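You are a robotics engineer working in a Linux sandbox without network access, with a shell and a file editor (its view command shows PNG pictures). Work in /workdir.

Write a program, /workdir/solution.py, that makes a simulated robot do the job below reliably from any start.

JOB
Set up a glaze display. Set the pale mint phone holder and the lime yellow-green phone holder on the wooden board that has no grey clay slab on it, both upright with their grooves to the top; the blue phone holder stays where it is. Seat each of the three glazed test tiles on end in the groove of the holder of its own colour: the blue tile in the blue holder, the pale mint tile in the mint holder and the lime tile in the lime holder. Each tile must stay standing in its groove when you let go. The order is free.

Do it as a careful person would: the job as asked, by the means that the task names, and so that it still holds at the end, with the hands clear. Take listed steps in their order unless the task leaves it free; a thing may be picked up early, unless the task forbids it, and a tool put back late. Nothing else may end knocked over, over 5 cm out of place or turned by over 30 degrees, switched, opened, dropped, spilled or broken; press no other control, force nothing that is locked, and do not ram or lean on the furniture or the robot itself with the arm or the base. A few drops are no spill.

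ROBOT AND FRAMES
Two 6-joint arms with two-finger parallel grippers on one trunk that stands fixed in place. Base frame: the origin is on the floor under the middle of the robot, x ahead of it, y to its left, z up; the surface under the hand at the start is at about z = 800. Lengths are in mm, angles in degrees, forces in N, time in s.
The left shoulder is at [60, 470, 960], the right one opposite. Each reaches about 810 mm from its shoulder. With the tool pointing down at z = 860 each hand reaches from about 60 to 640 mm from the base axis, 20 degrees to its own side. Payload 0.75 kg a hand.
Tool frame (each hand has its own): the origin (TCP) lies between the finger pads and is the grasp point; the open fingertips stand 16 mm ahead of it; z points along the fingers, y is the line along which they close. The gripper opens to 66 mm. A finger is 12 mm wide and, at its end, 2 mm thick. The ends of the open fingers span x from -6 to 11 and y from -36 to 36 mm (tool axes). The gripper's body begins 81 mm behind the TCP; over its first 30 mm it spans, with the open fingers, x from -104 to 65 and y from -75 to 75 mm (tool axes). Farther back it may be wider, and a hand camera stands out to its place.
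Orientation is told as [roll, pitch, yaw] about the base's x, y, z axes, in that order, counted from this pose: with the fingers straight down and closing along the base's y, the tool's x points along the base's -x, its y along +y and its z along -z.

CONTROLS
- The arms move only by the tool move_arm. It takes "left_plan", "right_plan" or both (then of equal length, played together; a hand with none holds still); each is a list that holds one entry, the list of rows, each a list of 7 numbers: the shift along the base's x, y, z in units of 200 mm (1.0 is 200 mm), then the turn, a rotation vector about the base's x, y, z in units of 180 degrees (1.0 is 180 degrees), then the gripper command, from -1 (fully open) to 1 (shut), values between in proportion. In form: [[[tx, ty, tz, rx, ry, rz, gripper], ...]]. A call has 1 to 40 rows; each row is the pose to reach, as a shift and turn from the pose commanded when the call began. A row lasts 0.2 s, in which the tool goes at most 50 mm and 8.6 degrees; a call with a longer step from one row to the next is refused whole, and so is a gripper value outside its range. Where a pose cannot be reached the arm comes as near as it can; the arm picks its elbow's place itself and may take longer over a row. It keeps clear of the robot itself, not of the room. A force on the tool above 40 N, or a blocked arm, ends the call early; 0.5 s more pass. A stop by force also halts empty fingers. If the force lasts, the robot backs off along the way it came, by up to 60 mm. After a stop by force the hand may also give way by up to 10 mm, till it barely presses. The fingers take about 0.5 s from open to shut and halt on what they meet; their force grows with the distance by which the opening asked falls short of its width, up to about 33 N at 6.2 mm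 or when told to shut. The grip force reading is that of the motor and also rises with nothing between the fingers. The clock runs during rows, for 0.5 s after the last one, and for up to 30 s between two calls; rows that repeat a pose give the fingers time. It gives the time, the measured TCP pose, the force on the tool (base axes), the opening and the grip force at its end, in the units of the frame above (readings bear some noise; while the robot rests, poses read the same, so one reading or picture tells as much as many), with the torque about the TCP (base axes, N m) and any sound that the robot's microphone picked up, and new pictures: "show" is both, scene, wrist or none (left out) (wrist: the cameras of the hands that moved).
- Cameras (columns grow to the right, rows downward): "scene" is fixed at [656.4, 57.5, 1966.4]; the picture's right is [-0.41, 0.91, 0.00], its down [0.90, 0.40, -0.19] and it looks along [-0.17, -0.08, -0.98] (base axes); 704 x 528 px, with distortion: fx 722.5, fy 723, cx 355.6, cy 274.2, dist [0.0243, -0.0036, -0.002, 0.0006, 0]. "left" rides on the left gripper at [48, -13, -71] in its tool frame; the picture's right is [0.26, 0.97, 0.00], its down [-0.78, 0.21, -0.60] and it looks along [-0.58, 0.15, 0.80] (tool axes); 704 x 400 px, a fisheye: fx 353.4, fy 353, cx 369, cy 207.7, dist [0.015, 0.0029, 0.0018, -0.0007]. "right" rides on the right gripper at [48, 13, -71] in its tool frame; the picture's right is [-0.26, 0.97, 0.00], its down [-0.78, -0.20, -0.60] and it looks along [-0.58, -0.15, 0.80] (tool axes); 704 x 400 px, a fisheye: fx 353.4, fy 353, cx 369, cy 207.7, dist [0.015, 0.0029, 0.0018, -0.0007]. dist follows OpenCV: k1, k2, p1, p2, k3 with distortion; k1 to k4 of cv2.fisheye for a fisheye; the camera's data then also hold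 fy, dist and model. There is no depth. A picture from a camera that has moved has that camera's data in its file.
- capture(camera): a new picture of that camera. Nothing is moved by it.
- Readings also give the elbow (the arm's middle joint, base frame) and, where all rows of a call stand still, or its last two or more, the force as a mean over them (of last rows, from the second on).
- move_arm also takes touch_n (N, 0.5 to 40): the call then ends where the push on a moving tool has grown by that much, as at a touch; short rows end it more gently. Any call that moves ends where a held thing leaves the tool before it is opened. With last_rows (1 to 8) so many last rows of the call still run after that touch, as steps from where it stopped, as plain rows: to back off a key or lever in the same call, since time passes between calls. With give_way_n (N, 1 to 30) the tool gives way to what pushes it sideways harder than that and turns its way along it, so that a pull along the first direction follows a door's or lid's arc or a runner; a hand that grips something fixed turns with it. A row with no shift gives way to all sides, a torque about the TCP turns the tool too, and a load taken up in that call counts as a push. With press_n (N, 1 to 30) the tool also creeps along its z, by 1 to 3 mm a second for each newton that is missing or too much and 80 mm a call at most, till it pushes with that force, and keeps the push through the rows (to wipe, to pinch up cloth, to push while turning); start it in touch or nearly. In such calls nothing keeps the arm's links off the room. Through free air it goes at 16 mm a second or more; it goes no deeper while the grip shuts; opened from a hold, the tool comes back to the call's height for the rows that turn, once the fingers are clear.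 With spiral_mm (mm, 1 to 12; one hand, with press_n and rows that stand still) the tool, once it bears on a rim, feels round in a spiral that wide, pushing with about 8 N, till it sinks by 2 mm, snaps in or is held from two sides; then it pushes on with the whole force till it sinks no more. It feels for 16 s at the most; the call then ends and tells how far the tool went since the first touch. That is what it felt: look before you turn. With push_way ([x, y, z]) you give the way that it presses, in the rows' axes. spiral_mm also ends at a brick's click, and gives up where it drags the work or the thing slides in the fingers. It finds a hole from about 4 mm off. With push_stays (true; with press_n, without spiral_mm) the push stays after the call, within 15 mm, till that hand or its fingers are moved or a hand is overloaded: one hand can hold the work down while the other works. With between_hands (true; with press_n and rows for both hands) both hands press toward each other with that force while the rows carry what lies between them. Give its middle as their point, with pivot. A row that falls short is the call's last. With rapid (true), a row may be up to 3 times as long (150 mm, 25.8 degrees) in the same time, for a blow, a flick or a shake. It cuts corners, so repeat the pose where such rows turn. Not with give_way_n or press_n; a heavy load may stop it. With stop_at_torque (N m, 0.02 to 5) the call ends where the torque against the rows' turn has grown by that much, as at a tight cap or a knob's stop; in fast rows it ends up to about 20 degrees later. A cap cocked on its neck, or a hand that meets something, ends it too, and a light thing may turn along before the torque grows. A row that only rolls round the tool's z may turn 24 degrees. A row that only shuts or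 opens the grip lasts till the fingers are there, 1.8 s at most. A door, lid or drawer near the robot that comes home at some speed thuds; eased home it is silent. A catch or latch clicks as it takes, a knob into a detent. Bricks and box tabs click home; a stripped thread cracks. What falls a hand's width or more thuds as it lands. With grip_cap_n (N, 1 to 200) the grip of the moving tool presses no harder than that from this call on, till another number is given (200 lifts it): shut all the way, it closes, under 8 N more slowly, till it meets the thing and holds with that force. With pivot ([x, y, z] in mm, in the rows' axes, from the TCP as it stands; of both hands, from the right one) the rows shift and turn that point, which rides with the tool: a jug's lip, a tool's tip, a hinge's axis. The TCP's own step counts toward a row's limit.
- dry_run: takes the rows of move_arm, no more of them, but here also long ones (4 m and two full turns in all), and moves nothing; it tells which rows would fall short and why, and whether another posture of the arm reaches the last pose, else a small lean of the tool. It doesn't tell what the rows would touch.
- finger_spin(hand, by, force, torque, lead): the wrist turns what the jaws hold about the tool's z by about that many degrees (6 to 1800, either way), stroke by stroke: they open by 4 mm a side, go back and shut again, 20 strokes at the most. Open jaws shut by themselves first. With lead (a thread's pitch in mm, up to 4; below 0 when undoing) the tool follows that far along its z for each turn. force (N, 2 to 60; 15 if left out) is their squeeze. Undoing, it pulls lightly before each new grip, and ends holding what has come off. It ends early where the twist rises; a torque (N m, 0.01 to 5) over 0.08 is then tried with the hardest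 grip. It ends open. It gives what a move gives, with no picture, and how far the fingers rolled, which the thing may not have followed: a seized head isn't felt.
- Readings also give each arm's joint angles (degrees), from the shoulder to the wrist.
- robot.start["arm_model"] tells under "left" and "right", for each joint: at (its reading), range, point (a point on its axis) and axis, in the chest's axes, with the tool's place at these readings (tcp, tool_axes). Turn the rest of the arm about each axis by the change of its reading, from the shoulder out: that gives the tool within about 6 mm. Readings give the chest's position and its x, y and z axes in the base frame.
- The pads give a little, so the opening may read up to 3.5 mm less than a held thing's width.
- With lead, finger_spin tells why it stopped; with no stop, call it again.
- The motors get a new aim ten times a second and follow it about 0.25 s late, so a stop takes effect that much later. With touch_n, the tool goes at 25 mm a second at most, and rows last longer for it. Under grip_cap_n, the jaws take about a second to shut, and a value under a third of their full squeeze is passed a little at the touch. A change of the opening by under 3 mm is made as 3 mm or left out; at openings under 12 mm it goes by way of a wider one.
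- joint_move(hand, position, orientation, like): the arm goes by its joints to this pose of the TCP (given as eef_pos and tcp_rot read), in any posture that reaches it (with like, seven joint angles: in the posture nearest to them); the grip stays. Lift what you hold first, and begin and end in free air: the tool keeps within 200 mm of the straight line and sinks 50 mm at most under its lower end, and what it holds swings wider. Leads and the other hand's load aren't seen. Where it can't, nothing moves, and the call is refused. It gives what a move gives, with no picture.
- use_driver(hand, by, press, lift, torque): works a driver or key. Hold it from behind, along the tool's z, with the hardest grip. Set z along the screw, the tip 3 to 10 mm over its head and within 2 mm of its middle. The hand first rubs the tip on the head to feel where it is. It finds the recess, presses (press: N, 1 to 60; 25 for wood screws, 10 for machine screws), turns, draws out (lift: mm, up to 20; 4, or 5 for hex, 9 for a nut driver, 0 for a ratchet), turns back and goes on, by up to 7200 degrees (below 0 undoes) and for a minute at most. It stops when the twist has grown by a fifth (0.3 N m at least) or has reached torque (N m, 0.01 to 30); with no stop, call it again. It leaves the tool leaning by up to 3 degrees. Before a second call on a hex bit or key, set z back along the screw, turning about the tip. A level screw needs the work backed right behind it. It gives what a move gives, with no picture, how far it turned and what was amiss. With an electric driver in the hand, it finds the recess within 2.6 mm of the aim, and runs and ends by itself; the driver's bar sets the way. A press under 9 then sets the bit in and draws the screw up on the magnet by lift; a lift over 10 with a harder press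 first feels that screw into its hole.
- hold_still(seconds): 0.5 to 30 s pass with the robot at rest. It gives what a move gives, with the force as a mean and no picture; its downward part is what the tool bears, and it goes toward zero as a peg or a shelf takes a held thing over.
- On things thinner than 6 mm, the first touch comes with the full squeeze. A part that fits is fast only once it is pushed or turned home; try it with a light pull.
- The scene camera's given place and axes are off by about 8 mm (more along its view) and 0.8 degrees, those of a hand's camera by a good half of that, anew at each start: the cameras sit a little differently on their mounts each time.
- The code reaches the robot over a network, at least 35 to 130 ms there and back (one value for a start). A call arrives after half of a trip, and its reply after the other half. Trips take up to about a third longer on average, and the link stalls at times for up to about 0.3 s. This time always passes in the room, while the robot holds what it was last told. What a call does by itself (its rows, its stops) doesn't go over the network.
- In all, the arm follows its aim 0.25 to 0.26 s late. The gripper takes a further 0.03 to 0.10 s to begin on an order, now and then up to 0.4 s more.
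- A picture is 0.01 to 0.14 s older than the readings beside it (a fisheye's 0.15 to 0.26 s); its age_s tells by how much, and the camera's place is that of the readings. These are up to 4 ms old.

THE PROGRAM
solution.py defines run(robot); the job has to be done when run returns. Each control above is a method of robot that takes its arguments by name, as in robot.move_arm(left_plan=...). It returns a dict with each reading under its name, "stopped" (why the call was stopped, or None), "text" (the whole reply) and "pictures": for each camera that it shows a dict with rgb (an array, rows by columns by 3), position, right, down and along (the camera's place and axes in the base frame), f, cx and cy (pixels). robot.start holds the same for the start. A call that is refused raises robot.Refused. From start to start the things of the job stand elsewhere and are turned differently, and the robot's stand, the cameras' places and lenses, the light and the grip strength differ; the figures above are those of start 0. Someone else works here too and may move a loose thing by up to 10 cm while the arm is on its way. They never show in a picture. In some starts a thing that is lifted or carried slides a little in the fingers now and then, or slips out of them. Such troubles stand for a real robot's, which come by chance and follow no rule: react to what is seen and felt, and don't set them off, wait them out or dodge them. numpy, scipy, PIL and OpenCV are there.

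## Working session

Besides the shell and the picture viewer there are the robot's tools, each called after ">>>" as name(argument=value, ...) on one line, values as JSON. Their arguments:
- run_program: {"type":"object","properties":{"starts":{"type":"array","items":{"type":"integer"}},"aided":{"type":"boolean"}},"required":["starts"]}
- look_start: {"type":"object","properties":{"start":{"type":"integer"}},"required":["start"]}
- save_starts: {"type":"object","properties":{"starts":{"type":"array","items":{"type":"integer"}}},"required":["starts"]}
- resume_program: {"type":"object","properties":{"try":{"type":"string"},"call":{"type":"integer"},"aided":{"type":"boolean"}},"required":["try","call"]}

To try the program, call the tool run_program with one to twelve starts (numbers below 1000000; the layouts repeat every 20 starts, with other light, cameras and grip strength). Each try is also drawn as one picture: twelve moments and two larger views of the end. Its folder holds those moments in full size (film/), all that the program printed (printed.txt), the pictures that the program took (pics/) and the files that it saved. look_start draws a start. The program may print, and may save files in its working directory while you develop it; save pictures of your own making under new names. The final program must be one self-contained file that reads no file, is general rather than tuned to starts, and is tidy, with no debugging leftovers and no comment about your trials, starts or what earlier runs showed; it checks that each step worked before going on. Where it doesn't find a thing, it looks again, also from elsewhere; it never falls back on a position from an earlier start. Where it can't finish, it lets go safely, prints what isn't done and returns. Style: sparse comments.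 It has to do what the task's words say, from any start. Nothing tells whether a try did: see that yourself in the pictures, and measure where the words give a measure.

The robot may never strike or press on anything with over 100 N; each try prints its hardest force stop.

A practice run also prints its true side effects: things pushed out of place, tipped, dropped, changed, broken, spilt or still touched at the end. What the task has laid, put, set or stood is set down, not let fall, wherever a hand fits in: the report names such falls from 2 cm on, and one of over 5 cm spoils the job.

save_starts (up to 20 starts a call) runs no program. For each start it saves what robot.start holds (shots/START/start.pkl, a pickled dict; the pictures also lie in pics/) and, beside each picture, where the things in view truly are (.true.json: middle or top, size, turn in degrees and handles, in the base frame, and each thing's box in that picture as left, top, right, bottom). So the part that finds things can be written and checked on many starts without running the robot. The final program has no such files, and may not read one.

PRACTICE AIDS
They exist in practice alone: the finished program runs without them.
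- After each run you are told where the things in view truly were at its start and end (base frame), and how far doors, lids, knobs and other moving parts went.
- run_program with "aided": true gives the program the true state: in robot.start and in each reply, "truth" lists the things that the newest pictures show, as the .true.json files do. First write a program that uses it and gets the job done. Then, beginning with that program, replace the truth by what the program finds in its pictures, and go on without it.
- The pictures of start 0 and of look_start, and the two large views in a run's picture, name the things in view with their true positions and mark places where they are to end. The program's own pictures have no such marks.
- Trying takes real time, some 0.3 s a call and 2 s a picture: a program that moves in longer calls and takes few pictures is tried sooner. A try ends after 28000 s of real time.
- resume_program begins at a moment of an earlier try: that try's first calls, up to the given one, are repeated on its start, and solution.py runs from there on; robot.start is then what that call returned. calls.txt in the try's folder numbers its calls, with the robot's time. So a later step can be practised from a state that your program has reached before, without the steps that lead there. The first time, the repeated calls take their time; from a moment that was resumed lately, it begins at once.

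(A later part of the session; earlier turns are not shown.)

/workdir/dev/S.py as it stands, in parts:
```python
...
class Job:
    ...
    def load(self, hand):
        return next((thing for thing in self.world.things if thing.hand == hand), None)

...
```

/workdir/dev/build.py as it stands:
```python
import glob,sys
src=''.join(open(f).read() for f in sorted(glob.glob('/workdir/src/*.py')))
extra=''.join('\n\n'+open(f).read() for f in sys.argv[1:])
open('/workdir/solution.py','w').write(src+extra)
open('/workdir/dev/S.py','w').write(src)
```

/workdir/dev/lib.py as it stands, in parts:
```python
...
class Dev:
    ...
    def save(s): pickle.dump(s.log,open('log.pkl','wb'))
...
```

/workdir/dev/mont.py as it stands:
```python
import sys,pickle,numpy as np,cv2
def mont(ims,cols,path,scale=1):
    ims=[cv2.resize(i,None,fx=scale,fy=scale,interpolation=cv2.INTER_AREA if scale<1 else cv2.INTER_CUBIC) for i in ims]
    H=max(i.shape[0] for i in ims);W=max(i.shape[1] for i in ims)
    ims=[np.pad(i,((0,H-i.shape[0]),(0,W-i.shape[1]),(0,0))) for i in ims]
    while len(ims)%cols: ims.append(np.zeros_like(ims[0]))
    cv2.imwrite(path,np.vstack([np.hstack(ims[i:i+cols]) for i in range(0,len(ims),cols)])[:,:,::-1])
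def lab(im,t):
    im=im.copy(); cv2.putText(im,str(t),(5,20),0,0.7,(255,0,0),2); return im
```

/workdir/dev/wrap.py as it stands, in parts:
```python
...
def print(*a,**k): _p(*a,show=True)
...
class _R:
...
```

```bash
cd /workdir && cat src/e_*.py
```

```text
# ---------------------------------------------------------------- planning

MAP_MIDDLE, MAP_CELLS = np.array([500.0, 0.0, TABLE]), (200, 360)
CLUTTER_HEIGHT = 95.0
LEAN = 0.5 * DEG
TILE_TILTS = (42, 34, 26, 18, 50, 58)
DETOUR_COST = 3.0
ASTRIDE = 40.0
Plan = collections.namedtuple("Plan", "cost hand grip opening goal")
NO_PLAN = Plan(np.inf, None, None, None, None)
BODY = np.vstack([
    lattice((30, 48, 66), (-36, -12, 12, 36), (-60, -95)),
    lattice((-30, 30), np.linspace(-75, 75, 9), (-81, -111)),
    lattice((-104, -80, -55), (-25, 0, 25), (-96, -123, -150)),
    lattice((-35, 35), (-35, 35), (-140, -170, -200, -230)),
])


@functools.lru_cache
def finger_points(opening):
    wedge, root = (solid.points for solid in finger_solids(1))
    tips, ends = wedge[[0, 1, 2, 3]], wedge[[4, 6, 5, 7]]
    points = np.vstack([tips + (ends - tips) * share for share in np.linspace(0, 1, 7)] + [root])
    points = points + Y * opening / 2
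    return np.vstack([points, points * (1, -1, 1)])


def leaning(tilt, azimuth):
    """Tool axes with the fingers leaning towards the azimuth; the camera is below them if tilt > 0."""
    return turn(Z * azimuth) @ turn(-Y * tilt) @ DOWN


def pinch(point, axes):
    """The tool's pose with the fingertips at a point."""
    return frame(point - axes @ FINGERTIP, axes)


def look_pose(grasp):
    return grasp @ frame((18, 0, -75))


def retreat_pose(release):
    return release @ frame((0, 0, -50))


class Planner:
    """Chooses grips and goals, and leads the hands over a height map of the table."""

    def __init__(self, world):
        self.world = world
        self.covered, self.clutter = np.zeros([2] + [2 * n + 1 for n in MAP_CELLS], np.uint8)

    @staticmethod
    def cells(points):
        cells = np.round((points[..., :2] - MAP_MIDDLE[:2]) / CELL).astype(int) + MAP_CELLS
        return np.clip(cells, 0, 2 * np.array(MAP_CELLS))

    def note_clutter(self, picture):
        """Whatever covers the table and is not one of the job's things counts as tall."""
        world = self.world
        known = picture.cover(world.board.solids, inverse(world.camera_pose("scene")) @ world.pose(world.board))
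        known = grown(known | world.hidden(picture, "scene", None), 3)
        covered = (~picture.bare & (known == 0)).astype(np.uint8)
        covered = world.top_view(picture, "scene", covered, MAP_MIDDLE + Z * 45, MAP_CELLS)
        self.covered = grown(1 - grown(1 - covered, 10), 13)
        # What shows between the robot and the work is the table's edge and the floor.
        self.clutter = self.covered.copy()
        self.clutter[:self.cells(world.pose(world.board)[:3, 3] - X * 195)[0]] = 0

    def heights(self, skip, margin):
        heights = np.full(self.clutter.shape, TABLE, np.float32)
        heights[:self.cells(X * 185)[0]] = TABLE + 36
        for arm in self.world.arms.values():
            cv2.circle(heights, self.cells(arm.linkage.shoulder)[::-1].tolist(), int(100 / CELL), TABLE + 110, -1)
        shapes = [place(self.world.pose(thing), solid.points) for thing in self.world.things
                  if thing.origin is not None and thing.hand is None and thing not in skip
                  for solid in thing.solids]
        for points in sorted(shapes, key=lambda points: points[:, 2].max()):
            rim = cv2.convexHull(self.cells(points)[:, ::-1].astype(np.int32))
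            cv2.fillConvexPoly(heights, rim, float(points[:, 2].max()))
        return grown(heights, int(margin / CELL))

    def gaps(self, heights, points):
        return points[:, 2] - heights[tuple(self.cells(points).T)]

    def strain(self, hand, pose):
        """Grows as a joint nears its end or the arm its full stretch; infinite out of reach."""
        angles = self.world.angles_for(hand, pose)
        if angles is None:
            return np.inf
        _, shoulder, elbow, forearm, wrist, roll = angles / DEG
        room = np.array([64 - shoulder, (elbow - 34) * 0.7, 165 - elbow, 169 - abs(forearm), wrist - 16, 119 - wrist,
                         169 - abs(roll)])
        return np.exp(-room / 10).sum() + 4 * np.exp(-room[1] / 3.5) if room.min() > 0 else np.inf

    def cost(self, hand, poses, fingers, heights):
        total = 0
        for pose in poses:
            total += self.strain(hand, pose)
            if total == np.inf:
                break
            body, tips = place(pose, BODY), place(pose, fingers)
            gap = self.gaps(heights, body).min()
            if gap < 8 or self.gaps(heights, tips).min() < -1:
                return np.inf
            points = np.vstack([body, tips])
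            depth = (self.clutter[tuple(self.cells(points).T)] * (TABLE + CLUTTER_HEIGHT - points[:, 2])).max()
            total += 3 * np.exp(-gap / 8) + 3 * np.clip(depth / 25, 0, 1)
        return total

    def holder_grips(self, holder):
        """Grips on a roll, one finger in the groove: (cost, tool in the holder's axes, opening)."""
        for roll, extra in (("big", 0), ("small", 2.5)):
            start, end, height = HOLDERS[holder.colour][roll]
            for side, along, across in itertools.product((1, -1), (0, -14, 14, -28, 28, -40, 40),
                                                         (0, -8, 8, -15, 15, -23, 23)):
                axes = turn(Y * across * DEG) @ leaning(along * DEG, side * np.pi / 2)
                point = np.array([(start + end) / 2, 0, height / 2]) + axes[:, 2] * (5 if roll == "big" else 2)
                yield extra + ((along + 10) / 40) ** 2 + (across / 14) ** 2, pinch(point, axes), end - start + 14

    @staticmethod
    def tile_grips(tilts=TILE_TILTS):
        """Grips across the width, with the fingers leaning towards the end that is to go down."""
        for end, tilt in itertools.product((0, np.pi), tilts):
            point = np.array([-13 * np.clip(tilt / 26, -1, 1), 0, 5 * np.sin(abs(tilt) * DEG) - TILE_SIZE[2] / 2])
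            grip = frame(axes=turn(Z * end)) @ pinch(point, leaning(tilt * DEG, 0))
            yield ((tilt - tilts[0]) / 18) ** 2, grip, OPENING

    def holder_goals(self, holder, heights):
        """Free places on the board, best at its near corners and turned so that a tile is easy to seat."""
        world = self.world
        board = world.pose(world.board)
        others = [world.pose(other) for other in (*world.holders.values(), *world.tiles.values())
                  if other is not holder and other.origin is not None and not other.groove]
        goals = []
        for x, y, yaw in itertools.product((-56, 0, 56), (-97, -50, 0, 50, 97), range(0, 360, 90)):
            pose = board @ flat_pose(x, y, BOARD_SIZE[2], yaw * DEG)
            rim = place(pose, lattice(np.linspace(-41, 41, 5), np.linspace(-38, 38, 5), [0]))
            if all(np.abs(place(inverse(other), rim)[:, :2]).max(1).min() > 49 for other in others):
                _, grip, opening = next(self.tile_grips())
                seating = min(extra + self.cost(hand, [seat @ grip], finger_points(opening), heights)
                              for extra, seat in self.seats(holder.colour, pose, grip) for hand in HANDS)
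                away = np.linalg.norm(pose[:2, 3] - world.pose(holder)[:2, 3])
                goals.append(((x + 56) / 30 + (97 - abs(y)) / 20 + (yaw % 180) / 90 + away / 100 + seating, pose))
        return sorted(goals, key=lambda goal: goal[0])[:14]

    @staticmethod
    def seats(colour, holder_pose, grip):
        """The tile's poses in its groove, with the end down that the fingers lean to; the big roll is best."""
        return [(extra, holder_pose @ seat_pose(colour, side, LEAN, np.sign(grip[0, 2])))
                for side, extra in ((1, 0), (-1, 4))]

    def spare_places(self, tile):
        """Places for a tile on the bare table, the nearest first."""
        heights = self.heights([tile], 60) + grown(self.covered, 18)
        xs = self.world.pose(self.world.board)[0, 3] + np.arange(-190, 0, 40)
        spots = lattice(xs, np.arange(-400, 401, 40), [TABLE + TILE_SIZE[2] / 2])
        spots = spots[heights[tuple(self.cells(spots).T)] == TABLE]
        return sorted(spots, key=lambda spot: np.linalg.norm(spot - self.world.pose(tile)[:3, 3]))

    def poised(self, hand, grasp):
        """Whether the hand already stands before this grasp."""
        miss = difference(look_pose(grasp), self.world.hand_pose(hand))
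        return np.linalg.norm(miss[:3]) < 45 and np.linalg.norm(miss[3:]) < 22 * DEG

    def picks(self, pose, grips, heights):
        picks = []
        for hand, (extra, grip, opening) in itertools.product(HANDS, grips):
            if np.linalg.norm(pose[:3, 3] - self.world.arms[hand].linkage.shoulder) < 780:
                cost = self.cost(hand, [pose @ grip, look_pose(pose @ grip)], finger_points(opening), heights)
                if cost < np.inf:
                    picks.append(Plan(cost + extra - self.poised(hand, pose @ grip), hand, grip, opening, None))
        return sorted(picks, key=lambda pick: pick.cost)[:60]

    def best_pair(self, picks, goals_for, heights):
        best = NO_PLAN
        for pick in picks:
            for extra, goal in goals_for(pick.grip):
                if pick.cost + extra < best.cost:
                    release = goal @ pick.grip
                    poses = [release, shifted(release, Z * 45), retreat_pose(release)]
                    cost = pick.cost + extra + self.cost(pick.hand, poses, finger_points(pick.opening), heights)
                    best = min(best, pick._replace(cost=cost, goal=goal), key=lambda plan: plan.cost)
        return best

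    def seating(self, tile, pose, heights):
        seats = functools.partial(self.seats, tile.colour, self.world.pose(self.world.holders[tile.colour]))
        return self.best_pair(self.picks(pose, self.tile_grips(), heights), seats, heights)

    def detour(self, tile, heights):
        """A way to lay the tile where a good grip for seating it can be had."""
        goals = []
        for spot, yaw in itertools.product(self.spare_places(tile)[:60:4], np.arange(6) * 30 * DEG):
            pose, away = flat_pose(*spot, yaw), np.linalg.norm(spot - self.world.pose(tile)[:3, 3])
            cost = self.seating(tile, pose, heights).cost + away / 150 + DETOUR_COST
            goals += [(cost, pose), (cost, pose @ flat_pose(0, 0, 0, np.pi))]
        goals.sort(key=lambda goal: goal[0])
        picks = self.picks(self.world.pose(tile), self.tile_grips((12, 0, 19, 26, -14, 42, -28)), heights)
        return self.best_pair(picks, lambda grip: goals[:40], heights)

    def plan(self, thing):
        """The best way to take a thing and to put it where it belongs, or on its way there."""
        pose, heights = self.world.pose(thing), self.heights([thing], 5)
        if thing.kind == "holder":
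            goals = self.holder_goals(thing, heights)
            plan = self.best_pair(self.picks(pose, self.holder_grips(thing), heights), lambda grip: goals, heights)
        else:
            plan = self.seating(thing, pose, heights)
            if plan.cost > DETOUR_COST + 2:
                plan = min(plan, self.detour(thing, heights), key=lambda plan: plan.cost)
        if plan.hand is None:
            raise Trouble(f"no way to take the {thing.name} and set it in place")
        return plan

    def righting(self, tile):
        """A hand and its way, in the holder's axes, from astride a leaning tile's top till that is upright."""
        holder, pose = self.world.pose(tile.groove), self.world.own_pose(tile)
        foot, lean = place(pose, X * TILE_SIZE[0] / 2), tilt_of(pose[:3, 0])
        side = np.sign(pose[0, 0])
        # The finger under the tile does the pushing. The foot stays by the roll that has stopped it.
        end = side * (seat_pose(tile.colour, -side, 0)[0, 3] - foot[0]) - 1.5
        arc = [(min((ASTRIDE - TILE_SIZE[2]) / 2 - TILE_SIZE[0] * np.sin(angle), end), 0, TILE_SIZE[0] * np.cos(angle))
               for angle in np.linspace(lean, 0, 7)]
        points = foot + np.array([arc[0] - X * 7, *arc]) * (side, 1, 1)
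        heights, ways = self.heights([tile], 5), []
        for hand, azimuth, tilt in itertools.product(HANDS, np.radians((90, -90)), np.radians(range(-60, 61, 10))):
            axes = leaning(tilt, azimuth)
            way = [pinch(point + axes[:, 2] * (13 + 8 * abs(tilt)), axes) for point in points]
            poses = holder @ np.array([look_pose(way[0]), way[0], way[-1], retreat_pose(way[-1])])
            ways.append((-self.cost(hand, poses, finger_points(ASTRIDE), heights) - tilt ** 2, hand, way))
        merit, hand, way = best_of(ways)
        if merit == -np.inf:
            raise Trouble(f"no way to stand the {tile.name} up")
        return hand, way

    def views(self, point, distance, hands, azimuths, slants):
        """Merit, hand and pose for each way to look at the point: along an azimuth, at a zenith angle and tilt."""
        heights = self.heights([], 20)
        for hand, (zenith, tilt), azimuth in itertools.product(hands, np.radians(slants), azimuths):
            axes = leaning(tilt, azimuth + np.pi * (tilt < 0))
            eye = point + distance * turn(Z * azimuth) @ turn(-Y * zenith) @ Z
            pose = frame(eye - axes @ (self.world.mounts[hand][:3, 3] * (1, 0, 1)), axes)
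            cost = self.cost(hand, [shifted(pose, -Z * 15)], finger_points(OPENING), heights)
            if cost < np.inf:
                yield -cost - zenith - abs(azimuth - azimuths[0]) / 2.5 - hands.index(hand) / 2, hand, pose

    def view(self, point, distance, hands=HANDS):
        """A hand and a pose for it from which its camera sees the point from above."""
        azimuths = np.radians([0, -25, 25, -50, 50, -75, 75])
        views = list(self.views(point, distance, hands, azimuths, ((0, -36), (10, -46), (20, -56))))
        if not views:
            raise Trouble("no hand can look there")
        return best_of(views)[1:]

    def side_views(self, seat, hands):
        """Hands and poses that see a standing tile's glaze, best from the side, where its lean shows."""
        heading, views = np.arctan2(-seat[1, 2], -seat[0, 2]), []
        for extra, asides in ((0, (40, 28, 52)), (0, (-40, -28, -52)), (2, (0, 12, -12))):
            found = self.views(seat[:3, 3] + Z * 30, 190, hands, heading + np.radians(asides), ((48, -62), (48, 12)))
            merit, hand, pose = best_of([(-np.inf, None, None), *found])
            views.append((extra - merit, hand, pose))
        return [(hand, pose) for _, hand, pose in sorted(views, key=lambda view: view[0]) if hand]

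    def carried(self, hand):
        """Points of a hand and of what it holds, in the tool's axes."""
        world = self.world
        return np.vstack([BODY, finger_points(world.arms[hand].width)] + [
            place(world.own_pose(thing), thing.points) for thing in world.things if thing.hand == hand])

    def cleared(self, hand, pose, margin):
        """The pose, raised till hand and load are clear of everything below."""
        gap = self.gaps(self.heights([], 20), place(pose, self.carried(hand))).min()
        return shifted(pose, Z * max(margin - gap, 0))

    def route(self, hand, end, margin):
        """Readings from here to the end, straight in the joints, with the shoulder lifting where needed."""
        world, arm, points = self.world, self.world.arms[hand], self.carried(hand)
        heights = np.maximum(self.heights([], 20), self.clutter * np.float32(TABLE + CLUTTER_HEIGHT))
        fine = np.linspace(arm.angles, end, 13)
        poses = [arm.linkage.forward(angles)[0] for angles in fine]
        changes = np.array([difference(*pair) for pair in zip(poses, poses[1:])]).reshape(-1, 2, 3)
        count = int(12 * (np.linalg.norm(changes, axis=2).max(0) / (28, 6.5 * DEG)).max()) + 2
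        path = np.linspace(arm.angles, end, count + 1)
        levels = np.linspace(*(world.hand_pose(hand, angles)[2, 3] for angles in (arm.angles, end)), count + 1)
        lifts = np.zeros(count + 1)
        for k in range(1, count):
            for _ in range(3):
                pose = world.hand_pose(hand, path[k] - np.eye(6)[1] * lifts[k])
                need = max(margin - self.gaps(heights, place(pose, points)).min(), levels[k] - pose[2, 3])
                lifts[k] += need / max(np.linalg.norm(pose[:2, 3] - arm.linkage.shoulder[:2]), 200)
        order = np.arange(count + 1)
        lifts = (lifts - 3 * DEG * np.maximum(np.abs(order - order[:, None]) - 1, 0)).max(1)
        rise = [arm.angles - np.eye(6)[1] * lift for lift in np.arange(0, lifts[0], 3 * DEG)[1:]]
        fall = [end - np.eye(6)[1] * lift for lift in np.arange(0, max(lifts[-1], 1e-6), 3 * DEG)[::-1]]
        return rise + list(path - np.eye(6)[1] * lifts[:, None]) + fall
```

```bash
cd /workdir && sed -n 50,130p runs/030_start116/calls.txt | cut -c1-220; ls runs/030_start116/pics | grep png | head -80 | tr '\n' ' '; cat dev/wrap.py; cat dev/h.py
```

```text
50 105.5 s capture
51 107.6 s move_arm
52 107.7 s capture
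53 109.1 s move_arm
54 111.5 s move_arm
55 111.6 s capture
56 115.9 s move_arm
57 120.5 s move_arm
58 120.5 s capture
59 123.3 s move_arm
60 124.8 s move_arm
61 125.6 s move_arm
62 126.8 s move_arm
63 127.9 s move_arm
64 129.3 s move_arm
65 132.1 s move_arm
66 132.2 s capture
67 139.6 s move_arm
68 140.3 s joint_move
69 140.4 s capture
70 149.5 s move_arm
71 151.7 s move_arm
72 151.7 s capture
73 162.3 s move_arm
74 164.2 s move_arm
75 165.1 s joint_move
76 172.7 s move_arm
77 172.8 s capture
78 180.5 s move_arm
79 181.3 s joint_move
80 190.0 s move_arm
81 192.5 s move_arm
82 192.6 s capture
83 203.1 s move_arm
84 205.5 s move_arm
85 206.2 s joint_move
86 213.9 s move_arm
87 213.9 s capture
88 221.7 s move_arm
89 222.5 s joint_move
90 222.5 s capture
91 231.6 s move_arm
92 234.2 s move_arm
93 234.2 s capture
94 244.8 s move_arm
95 247.2 s move_arm
96 248.0 s joint_move
97 255.6 s move_arm
98 255.7 s capture
99 263.4 s move_arm
100 264.2 s joint_move
101 272.9 s move_arm
102 275.5 s move_arm
103 275.6 s capture
104 286.1 s move_arm
105 288.5 s move_arm
106 289.2 s joint_move
107 296.9 s move_arm
108 296.9 s capture
109 304.7 s move_arm
110 305.5 s joint_move
111 305.5 s capture
112 314.6 s move_arm
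113 317.1 s move_arm
114 317.2 s capture
115 327.8 s move_arm
116 330.2 s move_arm
117 331.0 s joint_move
118 338.6 s move_arm
119 338.7 s capture
120 346.5 s move_arm
121 347.2 s joint_move
122 355.9 s move_arm
123 358.5 s move_arm
124 358.5 s capture
125 369.2 s move_arm
126 371.5 s move_arm
127 372.3 s joint_move
128 379.9 s move_arm
129 380.0 s capture
130 387.8 s move_arm
000_left.png 000_right.png 000_scene.png 003_scene.png 008_right.png 015_scene.png 020_left.png 027_scene.png 030_left.png 032_left.png 035_left.png 038_left.png 042_left.png 053_left.png 057_scene.png 061_right.png 064_right.png 066_right.png 070_right.png 074_right.png 083_right.png 087_scene.png 091_right.png 098_left.png 104_right.png 111_left.png 114_scene.png 117_right.png 123_left.png 129_right.png 135_left.png 139_scene.png 142_right.png 148_left.png 154_right.png 160_left.png 163_scene.png 166_right.png 172_left.png 178_right.png 184_left.png 187_scene.png 190_right.png 196_left.png 202_right.png 207_left.png 211_scene.png 214_right.png 220_left.png 225_right.png 231_left.png 234_scene.png 237_right.png 242_left.png 248_right.png 253_left.png 257_scene.png 260_right.png 265_left.png 271_right.png 276_left.png 280_scene.png 283_right.png 288_left.png 294_right.png 299_left.png 302_scene.png 305_right.png 310_left.png 316_right.png 321_left.png 324_scene.png 327_right.png 332_left.png 338_right.png 343_left.png 346_scene.png 349_right.png 354_left.png 359_right.png import pickle, time, traceback, builtins
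_LOG=[]
def _p(*a,show=False):
    t=' '.join(str(x) for x in a); _LOG.append(t)
    if show: builtins.print(t[:120])
def print(*a,**k): _p(*a,show=True)
np.set_printoptions(suppress=True,linewidth=220,precision=1)
_N={'ware board':'wood board','blue phone holder':'blue holder','lime green phone holder':'lime holder','mint phone holder':'mint holder','blue test tile':'blue tile','lime test tile':'lime tile','mint test tile':'mint tile'}
class _R:
    def __init__(s,r): s.r=r; s.start=r.start; s.Refused=r.Refused; s.n=0; s.truth=r.start.get('truth'); s.last=r.start; s.log=[]
    def __getattr__(s,k):
        def f(**kw):
            s.n+=1; o=getattr(s.r,k)(**kw); s.log.append((k,kw,o))
            if o.get('truth'): s.truth=o['truth']
            if k!='capture': s.last=o
            if o.get('stopped'): _p('   !!',s.n,o['stopped'])
            return o
        return f
def _wrap(cls,name,after=None,before=None):
    o=getattr(cls,name)
    def f(s,*a,**k):
        if before: before(s,*a,**k)
        r=o(s,*a,**k)
        if after: after(s,r,*a,**k)
        return r
    f.__name__=name; setattr(cls,name,f)
_run=run
def run(robot):
    R=_R(robot); snaps=[]
    def fit(J,r,pic,cam,*a):
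        W=J.world; im=pic.data['rgb'].copy(); v=inverse(W.camera_pose(cam))
        for t in list(r)+[t for t in W.things if t.groove]+(W.finger_things(cam) if cam in J.arms else []):
            for u in pic.contour(t,v@W.pose(t))[2]: cv2.circle(im,(int(round(u[0]*8)),int(round(u[1]*8))),6,(255,0,0),-1,cv2.LINE_AA,3)
        cv2.putText(im,f'{R.n} {cam}',(5,20),0,.7,(255,255,0),2); cv2.imwrite(f'o{R.n:03d}.jpg',im[:,:,::-1])
        _p(f'  [{R.n}] fit {cam}',' '.join(f'{t.colour[0]}{t.kind[0]}:{x:.2f}' for t,x in r.items() if x>0),'wob',W.mean[W.wobble[cam]]*[1,1,1,57,57,57] if cam in J.arms else '')
        T={_N[x['name']]:x for x in R.truth or [] if 'centre' in x and x['name'] in _N}
        for t in r:
            if t.hand or (t.kind!='board' and r[t]>0 and cam!='scene' and np.linalg.norm(place(v,W.pose(t)[:3,3]))<220):
                p=W.pose(t); c=place(p,(t.points.max(0)+t.points.min(0))/2); x=T.get(t.name)
                _p('      ',t.name,'H' if t.hand else '',c,'yaw %.1f tilt %.1f'%(yaw_of(p)/DEG,np.degrees(np.arccos(p[2,2]))),'z0 %.1f'%place(p,t.points)[:,2].min(),(f"| err {c-x['centre']} yaw {x['yaw']} tilt {x['tilt']} z0 {x['foot_top_z'][0]}" if x else ''),('own '+str(W.mean[t.state]*[1,1,1,57,57,57]) if t.hand else ''))
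    def judge(J,r,t):
        x=[x for x in R.truth or [] if _N.get(x['name'])==t.name]
        _p(f'  [{R.n}] judge',t.name,'lean %.0f'%np.degrees(J.leans[t]),'at',t.origin[:2,3],'true',[90-y['tilt'] for y in x],show=J.leans[t]>UPRIGHT or any(y['tilt']<76 for y in x))
    def letgo(J,t):
        x=[x for x in R.truth or [] if _N.get(x['name'])==t.name]; y=[x for x in R.truth or [] if _N.get(x['name'])==t.colour+' holder']
        if t.kind=='tile' and x and y and x[0]['tilt']>45:
            W=J.world; p=inverse(W.pose(W.holders[t.colour]))@W.pose(t); q=turn(-Z*y[0]['yaw']*DEG)@(np.array(x[0]['centre'])-y[0]['centre'])
            _p(f'  [{R.n}] release',t.name,'est lean %.1f'%np.degrees(np.arcsin(p[2,2])),'at',p[:3,3],'true lean',90-x[0]['tilt'],'at',q[:2],x[0]['foot_top_z'][0],show=x[0]['foot_top_z'][0]>820 or x[0]['tilt']<87)
    _wrap(Job,'let_go',before=letgo)
    _wrap(Job,'judge',judge)
    def snap(J,r,cam):
        W=J.world; snaps.append(dict(n=R.n,cam=cam,mean=W.mean.copy(),cov=W.covariance.copy(),things=[(t.origin,t.hand) for t in W.things],arms={h:(a.angles,a.width) for h,a in J.arms.items()},seen=dict(W.seen_at),grooves=[bool(t.groove) for t in W.things],cmd={h:(a.command,a.learnt.copy(),a.opening) for h,a in J.arms.items()},clutter=np.packbits(J.planner.clutter)))
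    def follow(A,r,path,free=True):
        d=difference(A.linkage.forward(A.angles)[0],A.linkage.forward(path[-1])[0])
        _p(f'  [{R.n}] {A.hand[0]} t={R.last["time"]} n={len(path)}','' if free else 'PRESS','miss',d[:3],d[3:]/DEG,'q',np.round(A.angles/DEG),'F',R.last[A.hand+'_ft_force'],'w',A.width)
    _wrap(Job,'fit',fit); _wrap(Job,'picture',snap); _wrap(Arm,'follow',follow)
    _wrap(Arm,'grip',lambda A,r,o:_p(f'  [{R.n}] grip',o,A.width,R.last[A.hand+'_grasp_force']))
    global best_of
    ob=best_of
    def best_of(m):
        m=list(m)
        if __import__('sys')._getframe(1).f_code.co_name=='choose': _p('   choose',[round(float(x[0]),2) for x in m])
        return ob(m)
    _wrap(Planner,'plan',lambda P,r,t,*a:_p('   plan',t.name,r.hand,'cost %.2f'%r.cost,'tool z',(P.world.pose(t)@r.grip)[:3,2].round(2).tolist(),'goal',r.goal[:3,3]))
    for n in('straighten','set_holder','seat_tile','calibrate','survey','recover','sweep','examine','lay','put_down'):
        if hasattr(Job,n): _wrap(Job,n,before=lambda J,*a,n=n:_p('==',n,*[getattr(x,'name',x) for x in a[:1]],'call',R.n,show=n in('straighten','sweep','examine','put_down') or (n=='lay' and a[0].kind=='tile')))
    _wrap(Job,'calibrate',lambda J,r,h:_p('   mount',J.world.mean[J.world.mount_state[h]]*[1,1,1,57,57,57]))
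    oi=Trouble.__init__
    def ti(s,*a): oi(s,f'[{R.n}] '+a[0])
    Trouble.__init__=ti
    t0=time.process_time()
    try: _run(R)
    except Exception: builtins.print(traceback.format_exc()[-1500:])
    _p('cpu %.0f calls %d'%(time.process_time()-t0,R.n),'final tilts',[(x['name'][:4],x['tilt']) for x in R.truth or [] if x['name'] in _N and 'tile' in x['name']],show=True)
    open('log.txt','w').write('\n'.join(_LOG))
    pickle.dump((robot.start,R.log,snaps),open('log.pkl','wb'))
import sys,pickle,json,time; sys.path.insert(0,'/workdir/dev')
import numpy as np, cv2
from S import *
import S
from mont import mont,lab
np.set_printoptions(suppress=True,linewidth=200,precision=2)
NAMES={'ware board':'wood board','blue phone holder':'blue holder','lime green phone holder':'lime holder','mint phone holder':'mint holder','blue test tile':'blue tile','lime test tile':'lime tile','mint test tile':'mint tile'}
def truth(t):
    t=t['things'] if isinstance(t,dict) else t
    out={}
    for x in t:
        if 'centre' in x and x['name'] in NAMES:
            n=NAMES[x['name']]; z=x['foot_top_z'][0]+(3.5 if 'tile' in n else 0)
            out[n]=flat_pose(x['centre'][0],x['centre'][1],z,np.radians(x['yaw']+(90 if 'board' in n else 0)))
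    return out
class FA:
    def __init__(s,st,h): s.h=h; s.linkage=Linkage(st,h); s.read(st)
    def read(s,r): s.angles=np.radians(r[s.h+'_joint angles'])[JOINTS]; s.width=r[s.h+'_gripper_width']
def overlay(W,pic,cam,things,col=(255,0,0),im=None):
    im=pic.data['rgb'].copy() if im is None else im
    v=inverse(W.camera_pose(cam))
    for t in things:
        if t.origin is None: continue
        px=pic.contour(t,v@W.pose(t))[2]
        for u in px: cv2.circle(im,(int(round(u[0]*8)),int(round(u[1]*8))),7,col,-1,cv2.LINE_AA,3)
    return im
import glob
_C={}
def load(run):
    n,st=run.split('_')
    if run not in _C: _C[run]=pickle.load(open(f'/workdir/runs/{int(n):03d}_start{st}/log.pkl','rb'))
    return _C[run]
class FR:
    def __init__(s,st): s.start=st; s.reply=st
    def capture(s,camera): return s.reply
def restore(run,n):
    st,L,sn=load(run); s=[x for x in sn if x['n']==n][0]; J=Job(FR(st)); W=J.world
    W.mean,W.covariance=s['mean'].copy(),s['cov'].copy(); W.seen_at=dict(s['seen'])
    for t,(o,h) in zip(W.things,s['things']): t.origin,t.hand=o,h
    for h,(a,w) in s['arms'].items(): J.arms[h].angles,J.arms[h].width=a,w
    for t,g in zip(W.things,s.get('grooves',[])): t.groove=W.holders[t.colour] if g else None
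    J.robot.reply=L[n-1][2]
    return J,Picture(L[n-1][2]['pictures'][s['cam']]),s['cam']
def gray(a): return np.repeat(np.clip((a+1)*127.5,0,255).astype(np.uint8)[...,None],3,2)
```

View /workdir/runs/030_start116/film.png

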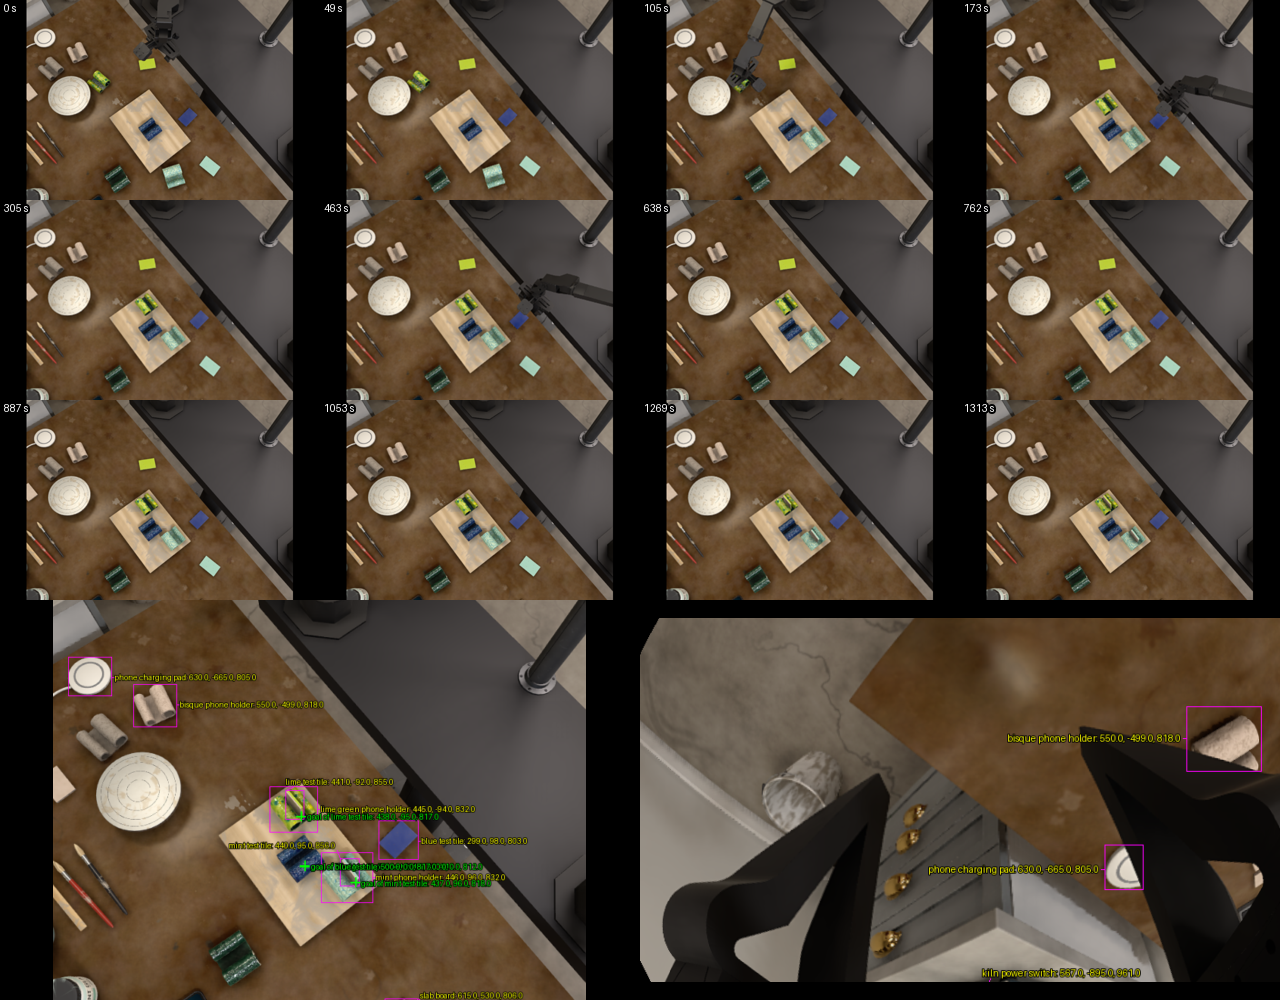

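```bash
cd /workdir && cp -r src src_v5 && cp solution.py dev/solution_v5.py && cat > dev/cap.py <<'EOF'
_oga=_R.__getattr__
def _ga(s,k):
    if s.n>92: raise RuntimeError('cap')
    return _oga(s,k)
_R.__getattr__=_ga
EOF
python dev/build.py dev/wrap.py dev/cap.py; tail -8 solution.py
```

```text
    pickle.dump((robot.start,R.log,snaps),open('log.pkl','wb'))


_oga=_R.__getattr__
def _ga(s,k):
    if s.n>92: raise RuntimeError('cap')
    return _oga(s,k)
_R.__getattr__=_ga
```

>>> run_program(starts=[116], aided=true)

```text
start 116: the program ran to its end; ended at 189 s after 93 calls; force stops 0; side effects: sample blue is still touched; picture: runs/031_start116/film.png
truly, at the start (base frame, mm): mint phone holder middle [540.0, 218.0, 820.0], turned 70.0 degrees; ware board top [500.0, 0.0, 812.0], turned -90.0 degrees; lime green phone holder middle [552.0, -315.0, 820.0], turned 12.0 degrees; blue test tile middle [332.0, 58.0, 803.0], turned 8.0 degrees; blue phone holder groove top [500.0, 0.0, 817.0], turned -90.0 degrees; mint test tile middle [393.0, 279.0, 803.0], turned 103.0 degrees; mint phone holder groove top [543.0, 226.0, 806.0], turned 70.0 degrees; lime test tile middle [320.0, -258.0, 803.0], turned 152.0 degrees; lime green phone holder groove top [559.0, -313.0, 805.0], turned 12.0 degrees; needle tool middle [400.0, 784.0, 805.0], turned -90.0 degrees; blue phone holder middle [500.0, 5.0, 830.0], turned -90.0 degrees; ware board middle [500.0, 0.0, 806.0], turned -90.0 degrees; clay lump middle [587.0, 798.0, 821.0]; clay slab middle [570.0, 530.0, 815.0]; slab board middle [615.0, 530.0, 806.0], turned -90.0 degrees
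truly, at the end (base frame, mm): mint phone holder middle [445.0, 96.0, 832.0], turned -180.0 degrees; ware board top [500.0, 0.0, 812.0], turned -90.0 degrees; lime green phone holder middle [444.0, -96.0, 832.0], turned 180.0 degrees; blue test tile middle [500.0, 2.0, 856.0], turned 139.0 degrees; blue phone holder groove top [500.0, 0.0, 817.0], turned -90.0 degrees; mint test tile middle [393.0, 279.0, 803.0], turned 103.0 degrees; mint phone holder groove top [437.0, 96.0, 818.0], turned -180.0 degrees; lime test tile middle [320.0, -258.0, 803.0], turned 152.0 degrees; lime green phone holder groove top [437.0, -96.0, 817.0], turned 180.0 degrees; blue phone holder middle [500.0, 5.0, 830.0], turned -90.0 degrees; ware board middle [500.0, 0.0, 806.0], turned -90.0 degrees; dark green phone holder middle [729.0, 86.0, 817.0], turned -93.0 degrees; needle tool middle [400.0, 784.0, 805.0], turned -90.0 degrees; clay slab middle [570.0, 530.0, 815.0]; banding wheel middle [690.0, -320.0, 854.0], turned to 0.0 degrees (shut 0.0, open 360.0); clay lump middle [587.0, 798.0, 821.0]
truly, parts that move: kiln power switch turns from -12 (shut) to 12 (open) degrees: -12 at the start, -12 to -12 on the way, -12 at the end; banding wheel turns from 0 (shut) to 360 (open) degrees: 0 at the start, 0 to 0 on the way, 0 at the end
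Traceback (most recent call last):
  File "solution.py", line 1697, in run
    try: _run(R)
         ~~~~^^^
  File "solution.py", line 1619, in run
    job.work()
    ~~~~~~~~^^
  File "solution.py", line 1603, in work
    step(subject)
    ~~~~^^^^^^^^^
  File "solution.py", line 1648, in f
    r=o(s,*a,**k)
  File "solution.py", line 1512, in seat_tile
    self.stand(tile, goal)
    ~~~~~~~~~~^^^^^^^^^^^^
  File "solution.py", line 1456, in stand
    self.touch_down(hand, release(0, GAP))
    ~~~~~~~~~~~~~~~^^^^^^^^^^^^^^^^^^^^^^^
  File "solution.py", line 1215, in touch_down
    self.slide(hand, shifted(pose, -Z * depth), free=False, step=4)
    ~~~~~~~~~~^^^^^^^^^^^^^^^^^^^^^^^^^^^^^^^^^^^^^^^^^^^^^^^^^^^^^
  File "solution.py", line 1200, in slide
    self.arms[hand].follow(path, free)
    ~~~~~~~~~~~~~~~~~~~~~~^^^^^^^^^^^^
  File "solution.py", line 1648, in f
    r=o(s,*a,**k)
  File "solution.py", line 528, in follow
    self.play(poses + [poses[-1]] * 3 + ([self.aim(path[-1], 0)] if free else []))
    ~~~~~~~~~^^^^^^^^^^^^^^^^^^^^^^^^^^^^^^^^^^^^^^^^^^^^^^^^^^^^^^^^^^^^^^^^^^^^^
  File "solution.py", line 509, in play
    self.order(self.robot.move_arm, pose, **{f"{self.hand}_plan": [rows]})
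               ^^^^^^^^^^^^^^^^^^^
  File "solution.py", line 1706, in _ga
    if s.n>92: raise RuntimeError('cap')
               ^^^^^^^^^^^^^^^^^^^^^^^^^
RuntimeError: cap

cpu 16 calls 93 final tilts [('blue', 90), ('mint', 0), ('lime', 0)]
```

```bash
cd /workdir && python dev/build.py && grep -n "==\|plan " runs/031_start116/log.txt | head -30; cat dev/S.py | head -5; cat src/d_*.py | head -150; python - <<'EOF'
import sys; sys.path.insert(0,'/workdir/dev')
from PIL import Image
import json
fs=['091_right','098_left','104_right','111_left','117_right','123_left']
out=Image.new('RGB',(704*2,400*3))
for i,f in enumerate(fs):
    p=f'/workdir/runs/030_start116/pics/{f}'
    out.paste(Image.open(p+'.png'),((i%2)*704,(i//2)*400))
    c=json.load(open(p+'.json')); print(f,c['position'],c['along'])
out.save('/workdir/view/a.png')
EOF
```

```text
1:== survey call 2
3:== calibrate right call 3
9:== survey call 7
12:== calibrate left call 12
18:== survey call 16
21:== set_holder mint holder call 21
22:   plan mint holder left cost 3.34 tool z [-0.05, -0.13, -0.99] goal [441.8  93.  811.9]
27:   plan mint holder left cost 2.29 tool z [-0.05, -0.13, -0.99] goal [440.9  94.1 811.9]
38:== lay mint holder call 30
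53:== survey call 42
56:== set_holder lime holder call 45
57:   plan lime holder right cost 3.33 tool z [0.05, -0.24, -0.97] goal [ 439.2 -100.6  812.5]
62:   plan lime holder right cost 2.30 tool z [0.05, -0.24, -0.97] goal [ 439.1 -100.4  812.5]
73:== lay lime holder call 55
85:== survey call 66
88:== seat_tile blue tile call 69
89:   plan blue tile right cost 1.84 tool z [0.66, 0.09, -0.74] goal [497.2   1.9 854.5]
94:   plan blue tile right cost 1.41 tool z [0.55, 0.08, -0.83] goal [497.9   3.1 854.6]
"""Glaze display: two phone holders go onto the bare board, then each tile into its holder.

The arms are soft and their readings are off, so every grasp and every set-down is steered by
the hand's camera. Outlines of solid models are fitted to the pictures, and one Kalman filter
holds the places of the things, the cameras' mounts and the errors of the arms.


# ---------------------------------------------------------------- what is where

def spreads(shift, angle):
    return np.r_[np.broadcast_to(shift, 3), np.broadcast_to(angle, 3) * DEG]


def best_of(matches):
    return max(matches, key=lambda match: match[0])


LOOSE = spreads((50, 50, 0.2), (0.15, 0.15, 15))
SETTLED = spreads((1.5, 1.5, 0.2), (0.15, 0.15, 1.5))
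IN_HAND = spreads((2.5, 0.7, 2.5), (2, 3, 1.5))
SNUG = spreads(0.5, 0.7)
WOBBLE = spreads(3.0, 0.6)
CELL = 2.5


class World:
    """Kalman filter over the things' poses, the cameras' mounts and the arms' errors."""

    def __init__(self, start, arms):
        self.arms = arms
        self.mean, self.covariance = np.zeros(0), np.zeros((0, 0))
        self.mounts, self.mount_state, self.arm_state, self.wobble, self.seen_at = {}, {}, {}, {}, {}
        for name, data in start["pictures"].items():
            axes = np.column_stack([data["right"], data["down"], data["along"]])
            pose = frame(data["position"], Rotation.from_matrix(axes).as_matrix())
            if name in arms:
                self.mounts[name] = inverse(tool_pose(start, name)) @ pose
                self.mount_state[name] = self.add_state(spreads(4.5, 0.35))
                offsets, sags = np.array([0.7, 1.5, 2, 2.5, 3, 3]), np.array([0, 0.15, 0.3, 1.5, 1.5, 0])
                self.arm_state[name] = self.add_state(np.r_[offsets * DEG, sags * DEG, 5, 5, 5])
                self.wobble[name] = self.add_state(WOBBLE)
                self.seen_at[name] = arms[name].angles
            else:
                self.mounts[name] = pose
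                self.mount_state[name] = self.add_state(spreads((8, 8, 15), 0.6))
        length, width, thickness = np.array(TILE_SIZE) / 2
        tile, glaze = ([box((-length, length), (-width, width), (bottom, thickness))]
                       for bottom in (-thickness, thickness - GLAZE))
        depth, breadth, height = BOARD_SIZE
        board = [box((-depth / 2, depth / 2), (-breadth / 2, breadth / 2), (0, height))]
        self.board = Thing("board", "wood", board, 0.3, spacing=8)
        self.tiles = {colour: Thing("tile", colour, tile, 0.25, coloured=glaze) for colour in COLOURS}
        self.holders = {colour: Thing("holder", colour, holder_solids(**HOLDERS[colour]), 0.7)
                        for colour in COLOURS}
        self.things = [self.board, *self.holders.values(), *self.tiles.values()]
        for thing in self.things:
            thing.state = self.add_state(LOOSE)
        self.fingers = {side: finger_solids(side) for side in (1, -1)}

    def add_state(self, spread):
        old = len(self.mean)
        self.mean = np.r_[self.mean, np.zeros(len(spread))]
        self.covariance = np.pad(self.covariance, (0, len(spread)))
        state = np.arange(old, len(self.mean))
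        self.covariance[state, state] = np.square(spread) + 1e-12
        return state

    def put(self, thing, pose, spread=LOOSE, hand=None, groove=None):
        """Starts a thing's pose afresh; it is given in the axes of the hand or holder, if there is one."""
        thing.origin, thing.hand, thing.groove = pose, hand, groove
        self.mean[thing.state] = 0
        self.covariance[thing.state, :] = self.covariance[:, thing.state] = 0
        self.covariance[thing.state, thing.state] = spread ** 2

    def doubt(self, thing, spread):
        self.covariance[thing.state, thing.state] += spread ** 2

    def own_pose(self, thing):
        return thing.origin if thing.state is None else nudged(thing.origin, self.mean[thing.state])

    def pose(self, thing):
        pose = self.own_pose(thing)
        if thing.groove:
            return self.pose(thing.groove) @ pose
        return self.hand_pose(thing.hand) @ pose if thing.hand else pose

    def joint_errors(self, hand, angles):
        errors = self.mean[self.arm_state[hand]]
        return errors[:6] + errors[6:12] * self.arms[hand].linkage.loads(angles)

    def tool_error(self, hand, angles):
        kept = self.likeness(hand, angles)
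        return kept * self.mean[self.wobble[hand]] + np.r_[self.mean[self.arm_state[hand][12:]], 0, 0, 0]

    def likeness(self, hand, angles):
        """How much of the unexplained error at the last picture still holds in this posture."""
        apart = np.linalg.norm((angles - self.seen_at[hand]) * (1, 1, 0.6, 0.6, 0.6, 0.4))
        return np.exp(-(apart / (35 * DEG)) ** 1.5)

    def hand_pose(self, hand, angles=None):
        """Where the tool truly is at these joint readings."""
        arm = self.arms[hand]
        angles = arm.angles if angles is None else angles
        pose = arm.linkage.forward(angles + self.joint_errors(hand, angles))[0]
        return nudged(pose, self.tool_error(hand, angles))

    def angles_for(self, hand, pose):
        """The joint readings at which the tool truly has this pose; None out of reach."""
        linkage = self.arms[hand].linkage
        angles = linkage.solve(shifted(pose, -self.mean[self.arm_state[hand][12:]]))
        for _ in range(2):
            if angles is None:
                return None
            true = linkage.solve(nudged(pose, -self.tool_error(hand, angles)))
            angles = None if true is None else true - self.joint_errors(hand, angles)
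        return angles

    def camera_pose(self, camera):
        mount = nudged(self.mounts[camera], self.mean[self.mount_state[camera]])
        return self.hand_pose(camera) @ mount if camera in self.arms else mount

    def motions(self, state, origin, hand):
        """How a body that stands in the room or rides on a hand moves with each state."""
        result = np.zeros((6, len(self.mean)))
        carrier = np.eye(4)
        if hand:
            arm = self.arms[hand]
            carrier = self.hand_pose(hand)
            _, points, axes = arm.linkage.forward(arm.angles)
            joints = np.vstack([np.cross(points, axes).T, axes.T])
            result[:, self.arm_state[hand]] = np.hstack(
                [joints, joints * arm.linkage.loads(arm.angles), np.eye(6)[:, :3]])
            result[:, self.wobble[hand]] = twists(carrier[:3, 3])
        if state is not None:
            result[:, state] = twists(origin, carrier[:3, :3])
        return result

    def advance(self, hand):
        angles, state = self.arms[hand].angles, self.wobble[hand]
        kept = min(self.likeness(hand, angles), 0.995)
        self.mean[state] *= kept
        self.covariance[state, :] *= kept
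        self.covariance[:, state] *= kept
        self.covariance[state, state] += (1 - kept ** 2) * WOBBLE ** 2
        self.seen_at[hand] = angles

    def finger_things(self, hand):
        things = []
        for side, solids in self.fingers.items():
            finger = Thing("finger", "dark", solids[:1], 0.1, spacing=8)
            finger.origin, finger.hand = frame(Y * side * self.arms[hand].width / 2), hand
            things.append(finger)
        return things

    def behind_fingers(self, picture, camera):
091_right [162.6, 50.4, 882.7] [0.9701, -0.0602, -0.235]
098_left [197.1, 69.8, 947.0] [0.7012, 0.2426, -0.6704]
104_right [155.1, 97.6, 901.8] [0.9254, -0.0946, -0.3669]
111_left [186.9, 66.0, 945.2] [0.7058, 0.2475, -0.6637]
117_right [159.5, 98.6, 902.9] [0.9238, -0.0972, -0.3703]
123_left [188.7, 67.5, 943.1] [0.7078, 0.247, -0.6619]
```

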